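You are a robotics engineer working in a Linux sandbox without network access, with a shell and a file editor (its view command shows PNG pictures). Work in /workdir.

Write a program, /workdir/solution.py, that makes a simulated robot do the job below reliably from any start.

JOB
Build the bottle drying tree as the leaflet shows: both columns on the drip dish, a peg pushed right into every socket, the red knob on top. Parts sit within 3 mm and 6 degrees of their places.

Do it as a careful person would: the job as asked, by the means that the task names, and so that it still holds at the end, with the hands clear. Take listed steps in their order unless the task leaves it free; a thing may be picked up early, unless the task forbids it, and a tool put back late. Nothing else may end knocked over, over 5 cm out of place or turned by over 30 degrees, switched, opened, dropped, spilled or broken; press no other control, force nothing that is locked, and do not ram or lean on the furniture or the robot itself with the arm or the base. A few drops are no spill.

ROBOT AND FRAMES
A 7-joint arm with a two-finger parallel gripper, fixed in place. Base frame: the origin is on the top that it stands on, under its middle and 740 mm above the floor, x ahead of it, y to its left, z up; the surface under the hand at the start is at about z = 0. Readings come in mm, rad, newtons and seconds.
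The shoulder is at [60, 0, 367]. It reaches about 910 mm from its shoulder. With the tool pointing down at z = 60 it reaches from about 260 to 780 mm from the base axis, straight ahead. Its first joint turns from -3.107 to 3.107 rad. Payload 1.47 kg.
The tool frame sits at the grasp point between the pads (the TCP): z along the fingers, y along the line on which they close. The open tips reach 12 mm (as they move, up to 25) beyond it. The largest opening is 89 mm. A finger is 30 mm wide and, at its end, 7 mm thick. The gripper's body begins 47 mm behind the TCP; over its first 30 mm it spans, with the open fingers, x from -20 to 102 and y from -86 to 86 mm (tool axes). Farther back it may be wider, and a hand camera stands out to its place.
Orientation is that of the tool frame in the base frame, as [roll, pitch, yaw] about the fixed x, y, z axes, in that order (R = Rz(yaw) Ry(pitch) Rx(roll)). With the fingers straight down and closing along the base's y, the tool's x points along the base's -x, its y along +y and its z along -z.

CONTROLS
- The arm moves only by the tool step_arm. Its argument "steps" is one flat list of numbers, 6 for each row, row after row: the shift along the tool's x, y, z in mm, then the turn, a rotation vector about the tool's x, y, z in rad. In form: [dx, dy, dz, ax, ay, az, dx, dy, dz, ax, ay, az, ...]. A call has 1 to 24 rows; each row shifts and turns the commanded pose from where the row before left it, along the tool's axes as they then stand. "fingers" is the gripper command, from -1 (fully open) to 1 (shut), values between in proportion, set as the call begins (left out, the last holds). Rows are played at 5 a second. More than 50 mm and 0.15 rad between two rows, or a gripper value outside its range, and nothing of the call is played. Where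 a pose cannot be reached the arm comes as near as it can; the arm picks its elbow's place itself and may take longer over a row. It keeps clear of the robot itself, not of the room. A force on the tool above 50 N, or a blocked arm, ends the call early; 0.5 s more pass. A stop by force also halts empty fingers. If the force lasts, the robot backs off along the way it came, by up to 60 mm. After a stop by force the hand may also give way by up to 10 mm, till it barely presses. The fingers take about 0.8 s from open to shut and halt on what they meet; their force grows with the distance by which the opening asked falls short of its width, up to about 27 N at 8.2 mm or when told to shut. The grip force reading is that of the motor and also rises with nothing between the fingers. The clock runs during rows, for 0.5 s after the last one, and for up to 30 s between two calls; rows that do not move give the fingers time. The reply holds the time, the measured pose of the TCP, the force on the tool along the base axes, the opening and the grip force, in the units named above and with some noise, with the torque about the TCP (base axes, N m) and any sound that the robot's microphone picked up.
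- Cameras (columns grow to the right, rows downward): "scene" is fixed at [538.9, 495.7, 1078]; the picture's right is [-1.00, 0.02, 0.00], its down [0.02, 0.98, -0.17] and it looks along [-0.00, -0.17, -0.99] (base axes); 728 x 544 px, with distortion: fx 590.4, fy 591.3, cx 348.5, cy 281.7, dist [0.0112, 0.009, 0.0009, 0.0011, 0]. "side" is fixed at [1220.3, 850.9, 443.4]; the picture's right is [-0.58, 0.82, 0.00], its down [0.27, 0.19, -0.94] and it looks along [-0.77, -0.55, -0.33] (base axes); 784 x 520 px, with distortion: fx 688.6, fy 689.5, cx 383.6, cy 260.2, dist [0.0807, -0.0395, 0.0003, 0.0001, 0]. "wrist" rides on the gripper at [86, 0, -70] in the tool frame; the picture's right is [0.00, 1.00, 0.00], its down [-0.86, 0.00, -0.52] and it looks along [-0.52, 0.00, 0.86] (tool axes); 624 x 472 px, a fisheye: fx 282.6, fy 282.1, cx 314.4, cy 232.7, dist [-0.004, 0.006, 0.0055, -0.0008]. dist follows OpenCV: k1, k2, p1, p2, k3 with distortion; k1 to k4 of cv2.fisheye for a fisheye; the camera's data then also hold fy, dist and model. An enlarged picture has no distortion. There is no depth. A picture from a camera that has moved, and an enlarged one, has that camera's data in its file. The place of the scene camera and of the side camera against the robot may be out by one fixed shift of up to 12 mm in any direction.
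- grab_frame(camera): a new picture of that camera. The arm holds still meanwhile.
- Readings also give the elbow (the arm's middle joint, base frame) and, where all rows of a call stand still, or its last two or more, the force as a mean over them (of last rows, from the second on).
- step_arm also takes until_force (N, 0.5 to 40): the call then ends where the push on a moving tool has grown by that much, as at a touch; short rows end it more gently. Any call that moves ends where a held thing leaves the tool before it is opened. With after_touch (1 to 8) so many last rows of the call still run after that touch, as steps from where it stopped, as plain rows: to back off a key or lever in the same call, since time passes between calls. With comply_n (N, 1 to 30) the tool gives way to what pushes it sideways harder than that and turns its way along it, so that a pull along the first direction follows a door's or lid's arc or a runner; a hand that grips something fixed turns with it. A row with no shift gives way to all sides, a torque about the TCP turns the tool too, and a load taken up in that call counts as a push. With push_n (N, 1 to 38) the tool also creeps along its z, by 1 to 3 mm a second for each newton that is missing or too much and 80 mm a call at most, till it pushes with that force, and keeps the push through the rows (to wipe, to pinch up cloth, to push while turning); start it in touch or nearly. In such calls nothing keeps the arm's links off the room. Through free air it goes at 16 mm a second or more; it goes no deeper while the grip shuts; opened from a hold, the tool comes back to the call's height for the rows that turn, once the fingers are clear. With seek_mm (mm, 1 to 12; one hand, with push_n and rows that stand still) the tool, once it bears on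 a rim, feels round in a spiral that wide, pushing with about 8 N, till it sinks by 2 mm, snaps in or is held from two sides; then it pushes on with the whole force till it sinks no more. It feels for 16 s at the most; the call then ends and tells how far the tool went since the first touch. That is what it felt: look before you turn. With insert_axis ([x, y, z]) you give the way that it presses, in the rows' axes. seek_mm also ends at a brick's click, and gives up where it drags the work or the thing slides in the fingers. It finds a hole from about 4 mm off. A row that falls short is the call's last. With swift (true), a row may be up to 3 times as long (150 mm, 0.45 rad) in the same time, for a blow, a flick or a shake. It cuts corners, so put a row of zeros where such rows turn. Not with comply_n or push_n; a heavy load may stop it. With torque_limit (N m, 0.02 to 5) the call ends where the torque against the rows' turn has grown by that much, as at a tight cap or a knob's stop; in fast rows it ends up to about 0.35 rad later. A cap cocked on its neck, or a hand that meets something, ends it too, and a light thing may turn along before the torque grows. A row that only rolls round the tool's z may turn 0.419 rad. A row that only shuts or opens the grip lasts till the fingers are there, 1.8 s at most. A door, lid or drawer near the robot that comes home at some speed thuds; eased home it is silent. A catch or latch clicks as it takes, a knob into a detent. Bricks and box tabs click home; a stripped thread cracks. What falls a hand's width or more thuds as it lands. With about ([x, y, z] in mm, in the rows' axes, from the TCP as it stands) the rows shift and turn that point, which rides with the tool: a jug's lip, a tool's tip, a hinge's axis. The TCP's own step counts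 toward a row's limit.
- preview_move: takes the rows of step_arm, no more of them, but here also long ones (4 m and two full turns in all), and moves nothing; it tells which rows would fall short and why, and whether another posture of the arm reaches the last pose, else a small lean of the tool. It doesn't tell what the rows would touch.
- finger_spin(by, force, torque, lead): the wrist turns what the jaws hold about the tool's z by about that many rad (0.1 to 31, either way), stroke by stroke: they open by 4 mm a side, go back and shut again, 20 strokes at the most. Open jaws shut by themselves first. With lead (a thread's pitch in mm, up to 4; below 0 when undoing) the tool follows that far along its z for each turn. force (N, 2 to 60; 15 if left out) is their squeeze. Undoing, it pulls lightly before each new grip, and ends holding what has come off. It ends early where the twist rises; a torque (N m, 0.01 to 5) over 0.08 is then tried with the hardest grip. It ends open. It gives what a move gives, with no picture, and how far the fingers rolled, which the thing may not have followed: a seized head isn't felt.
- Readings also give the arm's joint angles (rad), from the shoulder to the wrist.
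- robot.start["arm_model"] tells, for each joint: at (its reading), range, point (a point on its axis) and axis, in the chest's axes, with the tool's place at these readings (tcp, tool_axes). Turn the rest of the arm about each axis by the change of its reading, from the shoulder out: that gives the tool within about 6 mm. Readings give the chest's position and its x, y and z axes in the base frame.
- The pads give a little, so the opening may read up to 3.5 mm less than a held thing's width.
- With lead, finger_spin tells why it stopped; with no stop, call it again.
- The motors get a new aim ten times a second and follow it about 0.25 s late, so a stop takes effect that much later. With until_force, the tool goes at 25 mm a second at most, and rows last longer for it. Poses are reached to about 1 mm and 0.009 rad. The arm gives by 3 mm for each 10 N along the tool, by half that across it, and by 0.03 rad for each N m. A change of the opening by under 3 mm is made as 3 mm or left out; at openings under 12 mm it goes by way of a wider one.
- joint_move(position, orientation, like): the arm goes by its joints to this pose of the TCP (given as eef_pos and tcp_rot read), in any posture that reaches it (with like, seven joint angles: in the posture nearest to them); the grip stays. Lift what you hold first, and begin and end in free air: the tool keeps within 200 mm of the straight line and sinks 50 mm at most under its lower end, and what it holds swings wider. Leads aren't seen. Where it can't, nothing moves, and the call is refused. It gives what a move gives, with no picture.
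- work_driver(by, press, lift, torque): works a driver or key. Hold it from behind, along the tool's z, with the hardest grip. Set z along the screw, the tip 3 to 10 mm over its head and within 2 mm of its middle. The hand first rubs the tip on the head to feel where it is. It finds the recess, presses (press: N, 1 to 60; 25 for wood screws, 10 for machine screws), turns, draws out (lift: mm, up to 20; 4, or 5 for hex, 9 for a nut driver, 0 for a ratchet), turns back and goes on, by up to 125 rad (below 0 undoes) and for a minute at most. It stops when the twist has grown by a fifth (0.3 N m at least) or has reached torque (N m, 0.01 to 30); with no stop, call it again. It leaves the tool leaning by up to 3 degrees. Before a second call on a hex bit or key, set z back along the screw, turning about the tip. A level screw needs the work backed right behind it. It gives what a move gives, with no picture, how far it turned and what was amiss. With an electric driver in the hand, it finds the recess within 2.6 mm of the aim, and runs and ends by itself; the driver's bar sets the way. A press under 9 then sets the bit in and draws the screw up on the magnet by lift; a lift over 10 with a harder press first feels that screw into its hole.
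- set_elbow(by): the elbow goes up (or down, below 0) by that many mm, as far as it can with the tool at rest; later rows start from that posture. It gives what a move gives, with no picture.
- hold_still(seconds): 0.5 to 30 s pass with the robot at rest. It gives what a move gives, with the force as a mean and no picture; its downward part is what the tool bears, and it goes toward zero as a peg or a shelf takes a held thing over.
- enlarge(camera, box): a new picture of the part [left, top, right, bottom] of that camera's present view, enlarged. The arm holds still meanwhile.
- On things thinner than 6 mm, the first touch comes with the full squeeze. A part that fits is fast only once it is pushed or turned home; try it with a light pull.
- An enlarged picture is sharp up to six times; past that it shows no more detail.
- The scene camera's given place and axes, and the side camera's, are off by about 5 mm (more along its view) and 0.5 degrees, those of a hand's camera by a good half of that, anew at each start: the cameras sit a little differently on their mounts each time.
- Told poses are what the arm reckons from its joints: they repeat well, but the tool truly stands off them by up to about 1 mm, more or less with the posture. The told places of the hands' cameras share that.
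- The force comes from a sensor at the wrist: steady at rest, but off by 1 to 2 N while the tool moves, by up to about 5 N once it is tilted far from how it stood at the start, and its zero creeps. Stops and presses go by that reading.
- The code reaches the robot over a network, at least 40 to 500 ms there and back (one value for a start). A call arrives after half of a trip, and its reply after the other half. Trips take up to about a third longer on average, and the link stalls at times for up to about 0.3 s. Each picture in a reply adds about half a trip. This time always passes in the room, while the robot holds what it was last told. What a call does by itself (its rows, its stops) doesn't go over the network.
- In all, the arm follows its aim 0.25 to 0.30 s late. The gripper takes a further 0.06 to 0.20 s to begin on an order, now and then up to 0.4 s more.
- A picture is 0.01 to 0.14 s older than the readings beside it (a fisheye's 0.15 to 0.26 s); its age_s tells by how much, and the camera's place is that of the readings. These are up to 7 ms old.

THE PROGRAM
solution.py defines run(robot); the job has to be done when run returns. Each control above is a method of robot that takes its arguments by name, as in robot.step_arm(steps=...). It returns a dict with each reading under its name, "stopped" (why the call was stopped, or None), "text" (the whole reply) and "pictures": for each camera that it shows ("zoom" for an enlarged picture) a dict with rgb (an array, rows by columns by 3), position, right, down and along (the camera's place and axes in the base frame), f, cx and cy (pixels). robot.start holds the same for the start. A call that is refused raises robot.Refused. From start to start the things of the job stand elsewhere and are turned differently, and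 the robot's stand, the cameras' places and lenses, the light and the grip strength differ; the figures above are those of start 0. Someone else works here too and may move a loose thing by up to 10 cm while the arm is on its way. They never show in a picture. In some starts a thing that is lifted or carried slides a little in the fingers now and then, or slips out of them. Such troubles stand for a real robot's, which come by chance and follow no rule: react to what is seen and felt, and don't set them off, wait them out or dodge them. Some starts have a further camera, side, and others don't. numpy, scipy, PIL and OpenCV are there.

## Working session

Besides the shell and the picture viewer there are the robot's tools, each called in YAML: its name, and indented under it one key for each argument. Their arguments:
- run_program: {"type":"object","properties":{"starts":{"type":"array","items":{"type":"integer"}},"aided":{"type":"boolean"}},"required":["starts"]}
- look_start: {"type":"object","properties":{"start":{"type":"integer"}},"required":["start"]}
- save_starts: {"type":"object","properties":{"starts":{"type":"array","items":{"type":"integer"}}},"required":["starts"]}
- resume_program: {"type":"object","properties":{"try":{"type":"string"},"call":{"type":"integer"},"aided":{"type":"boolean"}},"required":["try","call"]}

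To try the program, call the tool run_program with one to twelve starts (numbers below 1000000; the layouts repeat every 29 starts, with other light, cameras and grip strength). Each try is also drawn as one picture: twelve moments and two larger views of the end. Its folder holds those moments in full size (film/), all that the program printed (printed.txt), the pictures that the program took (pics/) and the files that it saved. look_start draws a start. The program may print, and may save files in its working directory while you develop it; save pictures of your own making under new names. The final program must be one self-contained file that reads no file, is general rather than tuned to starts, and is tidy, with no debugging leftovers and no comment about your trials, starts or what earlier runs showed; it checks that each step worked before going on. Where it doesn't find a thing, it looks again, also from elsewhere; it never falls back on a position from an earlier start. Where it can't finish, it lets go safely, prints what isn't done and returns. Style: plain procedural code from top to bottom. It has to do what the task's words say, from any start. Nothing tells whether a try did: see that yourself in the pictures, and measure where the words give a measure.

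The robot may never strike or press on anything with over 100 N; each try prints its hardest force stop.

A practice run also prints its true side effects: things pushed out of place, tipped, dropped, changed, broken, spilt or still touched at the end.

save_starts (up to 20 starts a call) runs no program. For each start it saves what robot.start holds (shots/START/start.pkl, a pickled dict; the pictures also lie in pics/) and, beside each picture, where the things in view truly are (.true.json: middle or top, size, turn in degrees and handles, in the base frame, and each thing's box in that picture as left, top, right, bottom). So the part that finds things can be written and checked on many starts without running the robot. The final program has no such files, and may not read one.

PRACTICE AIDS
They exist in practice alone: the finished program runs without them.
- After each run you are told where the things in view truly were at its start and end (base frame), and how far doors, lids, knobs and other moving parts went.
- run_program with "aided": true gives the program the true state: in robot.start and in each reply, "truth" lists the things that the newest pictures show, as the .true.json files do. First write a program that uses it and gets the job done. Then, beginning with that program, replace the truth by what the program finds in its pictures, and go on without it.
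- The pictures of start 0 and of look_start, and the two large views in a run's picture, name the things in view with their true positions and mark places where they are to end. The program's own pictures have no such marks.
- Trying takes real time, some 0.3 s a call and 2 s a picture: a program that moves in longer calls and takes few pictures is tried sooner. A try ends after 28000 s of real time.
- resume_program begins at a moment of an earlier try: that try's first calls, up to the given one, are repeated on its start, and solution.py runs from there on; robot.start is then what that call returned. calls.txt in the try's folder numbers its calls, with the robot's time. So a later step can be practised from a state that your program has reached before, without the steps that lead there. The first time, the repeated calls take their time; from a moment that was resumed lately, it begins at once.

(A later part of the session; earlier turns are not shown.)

```bash
cd /workdir && cat src/30_vision.py
```

```text
# ---------------------------------------------------------------- cameras

def camera(picture, name):
    """A picture with its camera's pose, corrected by what has been learnt about that camera."""
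    told = shift(picture['position'])
    told[:3, :3] = Rotation.from_matrix(np.c_[picture['right'], picture['down'], picture['along']]).as_matrix()
    view = dict(picture, name=name, told=told, pose=told @ S['correction'][name])
    view['smooth'] = cv2.GaussianBlur(picture['rgb'].astype(np.float32), (0, 0), 0.8)
    view['blockers'] = [(S['tool'], hand_slabs(S['opening']))] if name == 'wrist' else []
    return view


def project(view, points):
    p = apply(inverse(view['pose']), points)
    model, k = view.get('model'), view.get('dist')
    if model == 'fisheye':
        r = norm(p[..., :2]) + 1e-9
        a = np.arctan2(r, p[..., 2])
        xy = p[..., :2] * (a * (1 + k[0] * a ** 2 + k[1] * a ** 4 + k[2] * a ** 6 + k[3] * a ** 8) / r)[..., None]
    else:
        xy = p[..., :2] / np.maximum(p[..., 2:], 1)
        if model:
            r2 = np.minimum((xy ** 2).sum(-1, keepdims=True), 2)
            xy = xy * (1 + k[0] * r2 + k[1] * r2 ** 2)
    return xy * [view['f'], view.get('fy', view['f'])] + [view['cx'], view['cy']]


def in_picture(view, uv, border=0):
    height, width = view['rgb'].shape[:2]
    return (uv >= border).all(-1) & (uv < [width - border, height - border]).all(-1)


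def at_height(view, uv, z):
    """The point at height z that a pixel of an enlarged picture shows."""
    ray = view['pose'][:3, :3] @ [(uv[0] - view['cx']) / view['f'], (uv[1] - view['cy']) / view['f'], 1]
    eye = view['pose'][:3, 3]
    return eye + ray * (z - eye[2]) / ray[2]


def from_above(view, image, z, low, high, cell):
    """An image redrawn on the level plane at height z, and the place that each of its pixels shows."""
    x, y = np.meshgrid(np.arange(low[0], high[0], cell), np.arange(low[1], high[1], cell))
    places = np.dstack([x, y, np.full(x.shape, z)])
    return cv2.remap(image, project(view, places).astype(np.float32), None, cv2.INTER_LINEAR), places


def tint(view, colour):
    """How surely each pixel has the colour of the green or the red parts, from 0 to 1."""
    if colour not in view:
        r, g, b = cv2.split(view['smooth'])
        if colour == 'green':
            view[colour] = np.clip(np.minimum((g - r) / (g + r + 12), (g - b) / (g + b + 12) + 0.05) / 0.12, 0, 1)
        else:
            view[colour] = np.clip(((r - g) / (r + g + 12) - 0.36) / 0.16, 0, 1)
    return view[colour]


def shades(colours):
    """Brightness and two colour differences, on a scale on which edges count alike in light and in shade."""
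    return np.log(colours + 14) @ np.float32([[1 / 3, -2, 0], [1 / 3, 2, 1.5], [1 / 3, 0, -1.5]])


# ---------------------------------------------------------------- fitting a part's edges to a picture

def behind(convex, eye, points):
    """Which points lie within or behind a convex body."""
    along = (points - eye) @ convex['normals'].T
    free = convex['limits'] - 0.15 - convex['normals'] @ eye
    share = free / np.where(along == 0, 1e-9, along)
    return np.where(along < 0, share, 0).max(1) < np.minimum(np.where(along >= 0, share, 1).min(1), 1)


def visible_edges(view, part, T, blockers):
    """A part's edge points in sight: places, pixels, outward directions in the picture, and which are outline."""
    eye = view['pose'][:3, 3]
    own_eye = apply(inverse(T), eye)
    found = []
    for body in part['solids']:
        edges = body['edges']
        ray = own_eye - edges[:, 0]
        slant = (edges[:, 1:] @ (ray / norm(ray)[:, None])[..., None])[..., 0]
        facing = slant[:, 1:]
        outline = facing[:, 0] * facing[:, 1] < 0
        keep = outline | ((facing.min(1) > 0.1) & ((edges[:, 2] * edges[:, 3]).sum(1) < 0.8))
        keep &= np.abs(slant[:, 0]) < 0.97
        edges, outline = edges[keep], outline[keep]
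        keep = np.ones(len(edges), bool)
        for other in part['solids']:
            if other is not body:
                keep &= ~behind(other, own_eye, edges[:, 0])
                outline &= ~behind(other, own_eye, 2 * edges[:, 0] - own_eye)
        found.append((edges[keep], outline[keep]))
    edges, outline = (np.concatenate(column) for column in zip(*found))
    points = apply(T, edges[:, 0])
    uv = project(view, points)
    keep = in_picture(view, uv, 4)
    for pose, bodies in view['blockers'] + list(blockers):
        back = inverse(pose)
        for body in bodies:
            keep[keep] = ~behind(body, apply(back, eye), apply(back, points[keep]))
    edges, points, uv = edges[keep], points[keep], uv[keep]
    run = project(view, points + 0.1 * edges[:, 1] @ T[:3, :3].T) - uv
    across = np.c_[run[:, 1], -run[:, 0]] / (norm(run)[:, None] + 1e-9)
    outward = project(view, points + 0.1 * (edges[:, 2] + edges[:, 3]) @ T[:3, :3].T) - uv
    return points, uv, across * np.where((across * outward).sum(1) < 0, -1, 1)[:, None], outline[keep]


def edge_evidence(view, part, T, blockers, span):
    """For each edge point in sight: its place, its pixels of sideways motion for each mm, and how much
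    the picture looks like that edge at each pixel from -span to span across it."""
    points, uv, across, outline = visible_edges(view, part, T, blockers)
    if len(points) < 12:
        raise Trouble('the part is out of sight')
    steps = np.arange(-span - 2, span + 3)
    lines = uv[:, None] + steps[:, None] * across[:, None]
    sideways = (across[:, ::-1] * [-1, 1])[:, None]

    def sample(image):
        return sum(cv2.remap(image, (lines + side * sideways).astype(np.float32), None, cv2.INTER_LINEAR,
                             borderMode=cv2.BORDER_REPLICATE) for side in (-2, 0, 2)) / 3

    colours = sample(view['smooth'])
    slope, jump = (norm(values[:, 2:] - values[:, :-2]) for values in (colours, shades(colours)))
    jump = np.maximum(jump - np.median(jump, axis=1, keepdims=True), 0)
    strength = (jump ** 2 / (jump ** 2 + 0.08 ** 2) + jump / (jump + 0.5))[:, 1:-1] / 2
    if part['colour']:
        colour = maximum_filter1d(sample(tint(view, part['colour'])), 3, axis=1)
        inside, outside = colour[:, :-4], colour[:, 4:]
        strength *= np.where(outline[:, None], 0.3 + 0.45 * inside + 0.45 * np.maximum(inside - outside, 0),
                             0.25 + 0.6 * np.maximum(inside, outside))
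    left, middle, right = slope[:, :-2], slope[:, 1:-1], slope[:, 2:]
    strength *= (middle >= left) & (middle > right)
    exact = steps[2:-2] + np.clip((left - right) / np.minimum(2 * (left + right - 2 * middle), -1e-6), -0.5, 0.5)
    local = apply(inverse(view['pose']), points)
    motion = np.c_[across, -(across * local[:, :2]).sum(1) / local[:, 2]] * (view['f'] / local[:, 2:])
    return points, motion @ view['pose'][:3, :3].T, strength, exact


def nearest_edges(strength, exact):
    """The offset of the likeliest edge on each line, and the weight that it deserves."""
    span = strength.shape[1] // 2
    best = (strength * np.exp(-(exact / span) ** 2)).argmax(1)
    rows = np.arange(len(best))
    offset = exact[rows, best]
    return offset, strength[rows, best] / (1 + (3 * offset / span) ** 2) ** 2


def fit(view, part, T, doubt, blockers=(), frame=None):
    """The pose near T at which a part's edges meet those of the picture, and the share of them that do.

    doubt is the spread of T: three shifts and three turns, along and about the axes of frame."""
    frame = shift(apply(T, part['middle'])) if frame is None else frame
    doubt, axes, random = np.array(doubt, float), frame[:3, :3], np.random.default_rng(0)

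    def pose(x):
        return frame @ shift(x[:3] * doubt[:3]) @ turn(x[3:] * doubt[3:]) @ inverse(frame) @ T

    def evidence(x, span):
        points, motion, strength, exact = edge_evidence(view, part, pose(x), blockers, span)
        arm = points - apply(frame, x[:3] * doubt[:3])
        return np.c_[motion @ axes, np.cross(arm, motion) @ axes] * doubt, strength, exact

    x = np.zeros(6)
    spread = norm(evidence(x, 2)[0]).mean()
    for scale in (1.0, 0.35):
        span = int(np.clip(3 * spread * scale, 8, 90))
        J, strength, _ = evidence(x, span)
        strength[:, [0, -1]] = 0
        rows, mean, root = np.arange(len(J)), np.zeros(6), np.eye(6) * scale
        for blur in np.geomspace(max(span / 9, 1.5), 1.0, 7):
            field = np.minimum(gaussian_filter1d(strength, blur, axis=1) * blur * 2.5, 0.9)
            tries = mean + random.standard_normal((1200, 6)) @ root.T
            columns = np.clip(np.rint(tries @ J.T).astype(int) + span, 0, 2 * span)
            score = field[rows, columns].mean(1) - 0.004 * ((x + tries) ** 2).sum(1)
            best = tries[np.argsort(-score)[:40]]
            mean, root = best[:10].mean(0), np.linalg.cholesky(1.3 * np.cov(best.T) + 1e-9 * np.eye(6))
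        x = x + mean
    for span in (7, 5, 4, 3, 3):
        J, strength, exact = evidence(x, span)
        offset, weight = nearest_edges(strength, exact)
        weighted = J.T * weight / 2
        x = x + np.linalg.solve(weighted @ J + np.eye(6), weighted @ offset - x)
    return pose(x), float(np.mean((np.abs(offset) < 1.5) & (weight > 0.04)))


def calibrate(views, board):
    """The wrist camera's correction and the board's pose that best explain several pictures of the dish."""
    doubt = np.array([3, 3, 3, 0.005, 0.005, 0.005, 50, 50, 0.3, 0.001, 0.001, 0.2])
    x = np.zeros(12)
    points = []
    for view, seen in views:
        places, motion, strength, exact = edge_evidence(view, DISH, seen, (), 3)
        offset, weight = nearest_edges(strength, exact)
        uv, across = visible_edges(view, DISH, seen, ())[1:3]
        points.append((apply(inverse(seen), places), uv + offset[:, None] * across, across,
                       weight * norm(motion) ** -2 * 100 / weight.sum()))

    def poses(x):
        return shift(x[:3]) @ turn(x[3:6]), shift(-Z * board[2, 3]) @ board @ shift(x[6:9]) @ turn(x[9:])

    def errors(x):
        correction, T = poses(x)
        return np.concatenate([
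            ((project(dict(view, pose=view['told'] @ correction), apply(T, own)) - uv) * across).sum(1) * weight ** 0.5
            for (view, _), (own, uv, across, weight) in zip(views, points)] + [x / doubt])

    for _ in range(4):
        e = errors(x)
        J = np.stack([(errors(x + 1e-4 * step) - e) / 1e-4 for step in np.eye(12)], 1)
        x = x - np.linalg.lstsq(J, e, rcond=None)[0]
    return *poses(x), norm(errors(x)[:-12]) / math.sqrt(100 * len(views))


# ---------------------------------------------------------------- finding things

WORK_LOW, WORK_HIGH, CELL = (0, -400), (1050, 800), 2.0


def find_dish(view):
    """The middle of the dish's green rim on the table, or None."""
    green, places = from_above(view, tint(view, 'green'), RIM_TOP, WORK_LOW, WORK_HIGH, CELL)
    radius = np.hypot(*np.mgrid[-62:63, -62:63]) * CELL
    ring, within = np.abs(radius - RIM_RADIUS) < 4, np.abs(radius - RIM_RADIUS + 14) < 5
    votes = cv2.filter2D(green, -1, ring / ring.sum() - within / within.sum())
    return places.reshape(-1, 3)[votes.argmax()] * [1, 1, 0] if votes.max() > 0.13 else None


def silhouette(view, part, T, scale=1.0, grow=0):
    """The pixels that a part covers, in a picture shrunk by scale."""
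    mask = np.zeros([int(n * scale) for n in view['rgb'].shape[:2]], np.uint8)
    for body in part['solids']:
        uv = np.clip((project(view, apply(T, body['corners'])) + 0.5) * scale - 0.5, -3000, 3000)
        cv2.fillConvexPoly(mask, cv2.convexHull(np.int32(uv * 16)), 1, shift=4)
    return cv2.dilate(mask, np.ones((2 * grow + 1, 2 * grow + 1), np.uint8)) if grow else mask


def loose_colour(view, colour, known):
    """The pixels of a colour that belong neither to the dish nor to the known things."""
    mask = (tint(view, colour) > 0.5).astype(np.uint8)
    pixels = view['f'] / norm(view['pose'][:3, 3] - S['board'][:3, 3])
    grow = int(2.5 * pixels) + 1
    mask[silhouette(view, dict(solids=DISH['solids'][:1]), S['board'], grow=grow) > 0] = 0
    a = np.linspace(0, 2 * math.pi, 60)
    rim = apply(S['board'], np.c_[RIM_RADIUS * np.cos(a), RIM_RADIUS * np.sin(a), np.full(len(a), RIM_TOP - 1)])
    cv2.polylines(mask, [np.int32(np.clip(project(view, rim), -9000, 9000))], True, 0, int(10 * pixels) + 2)
    for thing in known:
        if PARTS[thing['kind']]['colour'] == colour:
            mask[silhouette(view, PARTS[thing['kind']], thing['pose'], grow=grow) > 0] = 0
    size = int(11 * pixels) | 1
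    return cv2.morphologyEx(mask, cv2.MORPH_OPEN, cv2.getStructuringElement(cv2.MORPH_ELLIPSE, (size, size)))


def on_table(point):
    """Whether a place is on this side of the leaflet and off the robot's stand."""
    own = apply(inverse(S['board']), point)
    return -238 < own[1] < 450 and abs(own[0]) < 560 and not (point[0] < 125 and abs(point[1]) < 220)


def find_patches(view, kind, known):
    """The places of the patches that have the colour and about the size of a kind of part."""
    mask = loose_colour(view, PARTS[kind]['colour'], known)
    plan, places = from_above(view, mask, 40.0, WORK_LOW, WORK_HIGH, CELL)
    count, labels = cv2.connectedComponents(cv2.dilate(plan, np.ones((5, 5), np.uint8)))
    patches = [places[(labels == i) & (plan > 0)] for i in range(1, count)]
    least = 900 if kind == 'column' else 400
    return [p.mean(0) for p in sorted(patches, key=len, reverse=True)
            if least < len(p) * CELL ** 2 < 16 * least and on_table(p.mean(0))]


def ground(point):
    """The height of the table, the board or the dish's floor under a point."""
    x, y, _ = apply(inverse(S['board']), point)
    level = 17.0 if math.hypot(x, y) < 105 else BOARD_TOP if abs(x) < 345 and -225 < y < 115 else 0.0
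    return S['board'][2, 3] + level


def resting(part, point, heading, tilt, roll):
    """The pose of a part that lies in a given way with its middle over a point."""
    T = turn(Z * heading) @ turn(Y * tilt) @ turn(Z * roll)
    lowest = min((body['corners'] @ T[2, :3]).min() for body in part['solids'])
    middle = apply(T, part['middle'])
    return shift(point[0] - middle[0], point[1] - middle[1], ground(point) - lowest) @ T


def match_outline(view, part, mask, ways):
    """Poses of a part whose outline covers a patch, best first, from ways to lie (heading, tilt, roll)."""
    scale = 0.2
    patch = cv2.resize(mask * 255, [int(n * scale) for n in mask.shape[::-1]], interpolation=cv2.INTER_AREA) > 127
    centre = np.argwhere(patch).mean(0)[::-1]
    rough = dict(solids=[dict(corners=b['corners'][::4 if len(b['corners']) > 40 else 1]) for b in part['solids']])
    point = at_height(view, centre / scale, 40)
    matches = []
    for way in ways:
        T = resting(part, point, *way)
        for _ in range(2):
            drawn = np.argwhere(silhouette(view, rough, T, scale))
            if len(drawn):
                z = apply(T, part['middle'])[2]
                T = shift(at_height(view, centre / scale, z) - at_height(view, drawn.mean(0)[::-1] / scale, z)) @ T
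        drawn = silhouette(view, rough, T, scale) > 0
        matches.append(((drawn & patch).sum() / (drawn | patch).sum(), T))
    return sorted(matches, key=lambda match: -match[0])


def recognise(view, kind, known):
    """The pose of the column or knob in the middle of an enlarged picture, or None."""
    part = PARTS[kind]
    mask = loose_colour(view, part['colour'], known)
    count, labels, stats, centres = cv2.connectedComponentsWithStats(cv2.dilate(mask, np.ones((15, 15), np.uint8)))
    if count < 2:
        return None
    worth = stats[1:, 4] / (100 + norm(centres[1:] - np.array(mask.shape[::-1]) / 2)) ** 2
    mask = mask * (labels == 1 + worth.argmax())
    if mask.sum() < 500:
        return None
    rolls = (0,) if kind == 'knob' else range(0, 90, 18)
    usual = [(h * DEG, tilt, roll) for tilt, roll in part['rests'] for h in range(0, 360 if tilt else 90, 10)]
    unusual = [(h * DEG, t * DEG, r * DEG) for t in range(20, 181, 20) for h in range(0, 360, 18) for r in rolls]
    best, best_score = None, 0.0
    for ways, doubt in ((usual, [2, 2, 3, 0.03, 0.03, 0.06]), (unusual, [3, 3, 8, 0.12, 0.12, 0.12])):
        tried = []
        for overlap, T in match_outline(view, part, mask, ways):
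            if overlap < 0.45 or len(tried) == (3 if ways is usual else 6):
                break
            if all(T[:3, 2] @ other[:3, 2] < math.cos(25 * DEG) for other in tried):
                tried.append(T)
                T, share = fit(view, part, T, doubt, blockers_of(known))
                if share > best_score:
                    best, best_score = T, share
        if best_score > 0.7:
            break
    return best if best_score > 0.45 else None


def find_rods(view, known, z=22.0):
    """Places and headings of streaks that are whiter than both their sides and as wide as a peg, the clearest first."""
    paleness = np.log((view['smooth'][..., 2] + 8) / (view['smooth'][..., 0] + 8)) + 3
    taken = np.zeros(paleness.shape, np.float32)
    grow = int(2 * view['f'] / norm(view['pose'][:3, 3] - S['board'][:3, 3])) + 1
    for thing in known:
        taken += silhouette(view, PARTS[thing['kind']], thing['pose'], grow=grow)
    free = (taken == 0) * (1 - tint(view, 'green'))
    low, high, cell = S['board'][:2, 3] - 560, S['board'][:2, 3] + 560, 1.5
    weight, places = from_above(view, free, z, low, high, cell)
    plan = from_above(view, paleness * free, z, low, high, cell)[0]
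    best, heading = np.zeros(plan.shape, np.float32), np.zeros(plan.shape)
    y, x = np.mgrid[-34:35, -34:35] * cell
    for a in np.arange(0, 180, 6) * DEG:
        along, across = x * math.cos(a) + y * math.sin(a), y * math.cos(a) - x * math.sin(a)
        means, shares = [], []
        for side, half in ((0, 3.5), (-10.5, 2.5), (10.5, 2.5)):
            strip = np.float32((np.abs(along) < 46) & (np.abs(across - side) < half))
            shares.append(cv2.filter2D(weight, -1, strip / strip.sum()))
            means.append(cv2.filter2D(plan, -1, strip / strip.sum()) / (shares[-1] + 1e-6))
        score = (means[0] - np.maximum(means[1], means[2])) * (np.min(shares, 0) > 0.4) * shares[0]
        heading[score > best], best = a, np.maximum(score, best)
    peaks = np.argwhere((best == cv2.dilate(best, np.ones((25, 25), np.uint8))) & (best > 0.025))
    rods = [(best[i, j], places[i, j], heading[i, j]) for i, j in peaks if on_table(places[i, j])]
    return [found[1:] for found in sorted(rods, key=lambda found: -found[0])]


def recognise_peg(view, known):
    """The pose of a fallen peg in an enlarged picture, or None."""
    part, eye = PARTS['peg'], view['pose'][:3, 3]
    best, best_share = None, 0.55
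    for point, heading in find_rods(view, known)[:2]:
        for slope in np.array([0, 12, -12, 25, -25, 45, -45]) * DEG:
            T = resting(part, point, heading, 90 * DEG - slope, 0)
            middle = apply(T, part['middle'])
            T = shift(eye + (point - eye) * (middle[2] - eye[2]) / (point[2] - eye[2]) - middle) @ T
            frame = T @ shift(part['middle'])
            T, share = fit(view, part, T, [5, 2.5, 7, 0.05, 0.1, 0.001], blockers_of(known), frame)
            if share > best_share + 0.02:
                best, best_share = T, share
    return best


def blockers_of(things):
    racks = [(S['board'], [slab(*rack) for rack in RACKS])]
    return racks + [(thing['pose'], PARTS[thing['kind']]['solids']) for thing in things]
```

```bash
cd /workdir && cat src/40_plan.py src/50_move.py
```

```text
# ---------------------------------------------------------------- choosing grips and ways

STAND_OFF = 65.0  # how far the open hand stands back from a part to look at it
PLAY = 22.0  # how much wider than the part the fingers open


def obstacles(without=None):
    found = TABLE + ROBOT_BODY + S['unknown']
    if S['board'] is not None:
        found = found + placed(BOARD_BODY + LEAFLET_SIDE, S['board'])
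    for thing in S['things']:
        if thing is not without and thing['state'] != 'held':
            found = found + placed(PARTS[thing['kind']]['body'], thing['pose'])
    return found


def list_grips(kind):
    """All tool poses on a part, in its frame, at which the fingers get round it: poses, widths, reluctance."""
    part, grips = PARTS[kind], []
    for frame, width, beyond, rolls, leans, reluctance in part['holds']:
        balls = np.vstack([hand_balls(opening) - [0, 0, back, 0] for opening, back in (
            (width + PLAY, 0), (width + PLAY, 15), (width + PLAY, 35), (width + 4, 0))])
        for roll in rolls:
            for lean in leans:
                T = frame @ tool_pose(np.zeros(3), roll * DEG, lean * DEG) @ shift(0, 0, beyond - tip_reach(width))
                if (room(apply(T, balls[:, :3]), part['body']) - balls[:, 3]).min() > 1.0:
                    grips.append((T, width, reluctance + 0.4 * abs(lean * DEG) + 0.2 * (lean < 0)))
    return [np.array(column) for column in zip(*grips)]


def grip_costs(kind, T, way_out, grips, widths, around, leeway=0.0):
    """How awkward each grip is on a part at T in each of the part's turns, and the joint angles for it.

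    The hand has to get there with open fingers, and to move the part by way_out with shut ones."""
    turns = np.array(PARTS[kind]['turns'])
    tools = (T @ turns[None] @ grips[:, None]).reshape(-1, 4, 4)
    width = np.repeat(widths, len(turns))
    cost, joints = np.full(len(tools), np.inf), np.zeros((len(tools), 7))
    for w in np.unique(width):
        live = np.flatnonzero((width == w) & (tools[:, 2, 2] < 0.2))
        q, awkward = postures(tools[live])
        for opening, move in ((w + PLAY, None), (w, None), (w + PLAY, -STAND_OFF), (w + PLAY, -25.0), (w, way_out)):
            live, q, awkward = (a[np.isfinite(awkward)] for a in (live, q, awkward))
            if not len(live):
                break
            there = q
            if move is not None:
                moved = tools[live] @ shift(Z * move) if np.isscalar(move) else shift(move) @ tools[live]
                there, also = postures(moved, q)
                awkward = np.maximum(awkward, also) + np.where(np.abs(there - q).max(1) < 0.7, 0, np.inf)
            centres, radii = arm_balls(there, opening)
            margin = np.clip(0.1 * norm(centres[0] - centres[0, 0]) - 3.5, 0.6, 12)
            slack = room(centres, around) - radii - margin + leeway
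            awkward = awkward + np.where(slack.min(1) < 0, np.inf, 0.12 * np.exp(-(slack / margin).min(1).clip(0) / 2))
        cost[live], joints[live] = awkward, q
    return cost.reshape(len(grips), -1), joints.reshape(len(grips), -1, 7)


def way_into(place):
    return place['pose'][:3, 2] * (place['entry'] + 15) if place['entry'] else Z * 30


def place_costs(kind, place, grips, widths, around, leeway=0.0):
    """As grip_costs, for a place with a pose and a depth of entry. The knob needs a quarter turn of freedom."""
    cost, joints = grip_costs(kind, place['pose'], way_into(place), grips, widths, around, leeway)
    if kind == 'knob' and place['entry']:
        smooth = np.abs(np.roll(joints, -1, 1) - joints).max(2) < 0.8
        cost = np.max([np.roll(np.where(smooth, cost, np.inf), -i, 1) for i in range(-3, 4)], 0)
    return cost, joints


def empty_holes():
    return [dict(pose=T, entry=22.0, state='racked') for T in S['board'] @ RACK_HOLES
            if all(t['state'] == 'held' or norm(t['pose'][:3, 3] - T[:3, 3]) > 15 for t in S['things'])]


def spare_places(kind, around):
    """Where a part could be put down for a while, the handiest first."""
    part, places = PARTS[kind], empty_holes() if kind == 'peg' else []
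    spots = [apply(S['board'], (x, y, 0)) for x in (-200, -100, 0, 100, 200) for y in (195, -170)]
    spots = [p for p in spots if room(p + Z * 60, [o for o in around if o is not TABLE[0]]) > 47 and on_table(p)
             and room(p + Z * 100, around) > 80]
    spots = sorted(spots, key=lambda p: abs(norm((p - SHOULDER)[:2]) - 520))[:3]
    for tilt, roll in part['rests'][kind == 'peg':]:
        for p in spots:
            home = math.atan2(-p[1], SHOULDER[0] - p[0])
            headings = (0, 30, -30, 60, -60, 90, -90, 120, -120) if tilt else (0, 30, 60) if kind == 'column' else (0,)
            for heading in headings:
                T = resting(part, p, home + heading * DEG, tilt, roll)
                above_ground = apply(T, part['balls'][:, :3]) + Z * 25
                if (room(above_ground, around) - part['balls'][:, 3]).min() > 12:
                    places.append(dict(pose=T, entry=0.0, state='loose'))
    return places


def way_out_of(thing):
    return Z * 35 if thing['state'] == 'loose' else thing['pose'][:3, 2] * 36


def choose_grip(thing, goal, detour=True):
    """The best grip on a thing (cost, tool pose on it, width, joint angles) and the place to take it to.

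    That place is the goal if one grip serves for both, and else a spare place for a new grip."""
    kind, around = thing['kind'], obstacles(thing)
    grips, widths, reluctance = S['grips'][kind]
    here, joints = grip_costs(kind, thing['pose'], way_out_of(thing), grips, widths, around)
    here = here + reluctance[:, None] + 0.04 * norm(joints - S['q'])
    usable = np.flatnonzero(np.isfinite(here.min(1)))
    if not len(usable):
        raise Trouble(f'the hand cannot get at the {kind}')

    def best(place):
        there, joints_there = place_costs(kind, place, grips[usable], widths[usable], around)
        swing = norm(joints[usable][:, :, None] - joints_there[:, None])
        total = (here[usable][:, :, None] + there[:, None] + 0.05 * swing).min(2)
        i, j = np.unravel_index(total.argmin(), total.shape)
        i, cost = usable[i], total[i, j]
        return dict(cost=cost, tool=PARTS[kind]['turns'][j] @ grips[i], width=widths[i], q=joints[i, j], place=place)

    direct = best(goal)
    if direct['cost'] < 5 or not detour:
        return direct
    at_goal = place_costs(kind, goal, grips, widths, around)[0].min(1) + reluctance
    onward = np.argsort(at_goal)[:min(150, np.isfinite(at_goal).sum())]
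    chosen, least = direct, direct['cost']
    for place in spare_places(kind, around) if len(onward) else []:
        choice = best(place)
        if choice['cost'] + 2 < least:
            then = place_costs(kind, place, grips[onward], widths[onward], around)[0].min(1) + at_goal[onward]
            cost = choice['cost'] + 2 + min(then.min(), 12 + 3 * math.acos(min(place['pose'][2, 2], 1)))
            if cost < least:
                chosen, least = choice, cost
    if not np.isfinite(least):
        raise Trouble(f'no grip on the {kind} will do')
    return chosen


def raised(q, height):
    """Joint angles for the tool that much higher, drawn in or pushed out where the reach asks for it."""
    if not height:
        return q
    T = forward(q[None])[0][0]
    out = (T[:3, 3] - SHOULDER) * [1, 1, 0]
    steps = np.array([0, -30, 30, -60, 60, -100, -150])
    there, cost = postures(np.array([shift(Z * height + step * out / norm(out)) @ T for step in steps]), q)
    cost = cost + np.abs(steps) / 60 + np.abs(there - q).max(1)
    return there[cost.argmin()] if np.isfinite(cost.min()) else q


def sweep(corners):
    """Joint angles along straight joint moves through the corners, one row of step_arm apart."""
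    path = [corners[0]]
    for a, b in zip(corners, corners[1:]):
        T = forward(np.linspace(a, b, 9))[0]
        rows = 8 * max(norm(np.diff(T[:, :3, 3], axis=0)).max() / 38,
                       max(norm(rotation_between(*pair)) for pair in zip(T, T[1:])) / 0.12, np.abs(b - a).max() / 1.4)
        path += [*np.linspace(a, b, math.ceil(rows) + 1)[1:], b]


def route(start, end, opening):
    """The postures at the corners of the lowest way that keeps the arm, and what it holds, clear of everything."""
    around, held = obstacles(), S['held']
    heights = (0, 50, 100, 160, 230, 310)
    ups, downs = ([raised(q, h) for h in heights] for q in (start, end))
    best, best_slack = None, -np.inf
    for i, j in sorted(np.ndindex(len(heights), len(heights)), key=lambda ij: heights[ij[0]] + heights[ij[1]]):
        corners = [start] + [ups[i]] * (i > 0) + [downs[j]] * (j > 0) + [end]
        path = sweep(corners)
        fine = np.vstack([np.linspace(path[:-1], path[1:], 3, endpoint=False).swapaxes(0, 1).reshape(-1, 7), end])
        centres, radii = arm_balls(fine, opening)
        if held:
            balls = PARTS[held['kind']]['balls']
            centres = np.concatenate([centres, apply(forward(fine)[0] @ held['in_hand'], balls[:, :3])], 1)
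            radii = np.r_[radii, balls[:, 3]]
        gaps = room(centres, around) - radii
        wanted = np.minimum(np.minimum(*[gaps[k] - 1 + 0.15 * norm(centres - centres[k]) for k in (0, -1)]), 22)
        slack = (gaps - wanted).min()
        if slack > best_slack and (gaps - np.minimum(np.minimum(gaps[0], gaps[-1]) - 1, 5)).min() > 0:
            best, best_slack = corners, slack
        if best_slack > -2:
            break
    if best is None:
        raise Trouble('there is no clear way for the arm')
    return best


# ---------------------------------------------------------------- moving

HIGH = 400.0  # at this height the fingers are above everything on the table


def note(reply):
    """Keeps the readings of a reply, and where a held thing now is."""
    S['tool'] = shift(reply['eef_pos']) @ turn(Rotation.from_euler('xyz', reply['tcp_rot']).as_rotvec())
    S['q'], S['opening'] = np.array(reply['joint angles']), reply['opening']
    held = S['held']
    if held:
        held['pose'] = S['tool'] @ held['in_hand']
        if S['opening'] < held['width'] - 5:
            S['held'] = None
            forget(held)
            raise Trouble(f'the {held["kind"]} slipped out of the fingers')
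    return reply.get('stopped')


def forget(thing):
    """Strikes a thing off the list, and keeps where it last was."""
    S['things'] = [other for other in S['things'] if other is not thing]
    S['missing'].append(thing)


def play(poses, **options):
    """Takes the tool through poses that are a row apart. Returns why it was stopped, or None."""
    poses = list(poses)
    for first in range(0, len(poses), 23):
        chain = [S['tool'], *poses[first:first + 23]]
        rows = [np.r_[(inverse(a) @ b)[:3, 3], rotation_between(a, b)] for a, b in zip(chain, chain[1:])]
        over = max(norm(rows[0][:3]) / 49, norm(rows[0][3:]) / 0.148)
        if over > 1:
            return 'the arm is off its way'
        stopped = note(S['robot'].step_arm(steps=np.r_[np.concatenate(rows), np.zeros(6)].tolist(), **options))
        if stopped:
            return stopped
    return None


def glide(T, stride=25.0, **options):
    """Moves the tool straight to a pose, by at most stride mm a row."""
    start = S['tool']
    move, spin = T[:3, 3] - start[:3, 3], rotation_between(start, T)
    count = max(1, math.ceil(max(norm(move) / stride, norm(spin) / 0.1)))
    return play([shift(move * i / count) @ start @ turn(spin * i / count) for i in range(1, count + 1)], **options)


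def settle(T, tip=np.zeros(3)):
    """Corrects the tool's pose until a point of the tool frame is where it would be at T."""
    for _ in range(3):
        if norm(apply(T, tip) - apply(S['tool'], tip)) < 0.45 and norm(rotation_between(T, S['tool'])) < 0.006:
            break
        if glide(T):
            raise Trouble('the hand met something')


def finger_order(opening):
    return float(np.clip(1 - 2 * opening / 89, -1, 1))


def set_fingers(opening):
    note(S['robot'].step_arm(steps=[0.0] * 6, fingers=finger_order(opening)))


def swing(a, b):
    """Goes from one posture to another by joint moves, in pieces so short that the tool keeps near their chords."""
    along = forward(np.linspace(a, b, 9))[0][:, :3, 3]
    if norm(along - np.linspace(along[0], along[-1], 9)).max() > 150 or along[:, 2].min() < along[[0, -1], 2].min() - 35:
        return swing(a, (a + b) / 2) or swing((a + b) / 2, b)
    T = forward(b[None])[0][0]
    try:
        return note(S['robot'].joint_move(position=T[:3, 3].tolist(), like=b.tolist(),
                                          orientation=Rotation.from_matrix(T[:3, :3]).as_euler('xyz').tolist()))
    except S['robot'].Refused:
        return play(forward(sweep([a, b]))[0][1:])


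def travel(q, opening=None):
    """Goes to a posture by a clear way. A part is carried slowly, in rows, as long as the arm follows them well."""
    if opening is not None and abs(opening - S['opening']) > 4:
        set_fingers(opening)
    if S['held']:
        stopped = play(forward(sweep(route(S['q'], q, S['opening'])))[0][1:])
        if not stopped and np.abs(S['q'] - q)[3:].max() < 0.7 and arrived(q):
            return
    corners = route(S['q'], q, S['opening'])
    if any(swing(a, b) for a, b in zip(corners, corners[1:])) or not arrived(q):
        raise Trouble('the arm did not get where it was sent')


def arrived(q):
    T = forward(q[None])[0][0]
    return norm(T[:3, 3] - S['tool'][:3, 3]) < 12 and norm(rotation_between(T, S['tool'])) < 0.06


def parking_places():
    """Postures with the hand high and drawn in, the nearest first."""
    q, cost = postures(np.array([tool_pose((SHOULDER[0] + 300 * math.cos(a), 300 * math.sin(a), 430), a)
                                 for a in np.linspace(-0.9, 1.7, 7)]))
    return sorted(q[np.isfinite(cost)], key=lambda place: abs(place[0] - S['q'][0]))


def clear_the_view(points):
    """Moves the arm, if need be, to where it hides the fewest of the points from the scene camera."""
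    eye = lens('scene')['pose'][:3, 3]
    places = [S['q'], *parking_places()]
    best = int(np.argmin([hidden_by_arm(q, eye, points).mean() + 0.002 * i for i, q in enumerate(places)]))
    if best:
        travel(places[best])


def viewpoint(point, heading=0.0, lean=0.5, distance=260.0):
    """Points the wrist camera at a place, about as asked. The heading counts from straight away from the robot."""
    mount, outward = S['mount'], math.atan2(point[1], point[0] - SHOULDER[0])
    ways = [(share, more, farther) for share in (1, 0.7, 0.4, 0) for more in (0, -0.25, 0.25, -0.5, 0.5, 0.8)
            for farther in (0, 50, 110)]
    q, cost = postures(np.array([
        tool_pose(point, outward + share * heading, lean + more) @ shift(-apply(mount, Z * (distance + farther)))
        for share, more, farther in ways]))
    cost += [2 * (1 - share) + 2 * abs(more) + farther / 60 for share, more, farther in ways]
    centres, radii = arm_balls(q, 89)
    cost[(room(centres, obstacles()) - radii).min(1) < 20] = np.inf
    if not np.isfinite(cost.min()):
        raise Trouble('the wrist camera cannot get there')
    travel(q[cost.argmin()], None if S['held'] else 89)


# ---------------------------------------------------------------- taking pictures

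def lens(name):
    """A camera as it stands now, with its first picture."""
    view = camera(S['robot'].start['pictures'][name], name)
    if name == 'wrist':
        view['pose'] = S['tool'] @ S['mount'] @ S['correction']['wrist']
    return view


def grab(name):
    return camera(S['robot'].grab_frame(camera=name)['pictures'][name], name)


def zoom(name, points, margin):
    """An enlarged picture of some points and a margin round them."""
    view = lens(name)
    size = np.array(view['rgb'].shape[1::-1])
    points = np.atleast_2d(points)
    uv = project(view, points)
    spare = margin * view['f'] / norm(points - view['pose'][:3, 3])[:, None]
    low, high = (uv - spare).min(0), (uv + spare).max(0)
    half = min(max((high - low).max() / 2, size[0] / 12), size[1] / 2 - 1, 0.72 * view['f'])
    middle = np.clip((low + high) / 2, half, size - half)
    corners = [int(round(value)) for value in (*(middle - half), *(middle + half))]
    return camera(S['robot'].enlarge(camera=name, box=corners)['pictures']['zoom'], name)


def corners_of(part, T):
    return apply(T, np.vstack([body['corners'] for body in part['solids']]))


def measure(view, thing, doubt, frame=None):
    """Fits a known thing to a picture. Returns its pose and the share of its edges that were found."""
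    others = [other for other in S['things'] if other is not thing]
    try:
        return fit(view, PARTS[thing['kind']], thing['pose'], doubt, blockers_of(others), frame)
    except Trouble:
        return thing['pose'], 0.0
```

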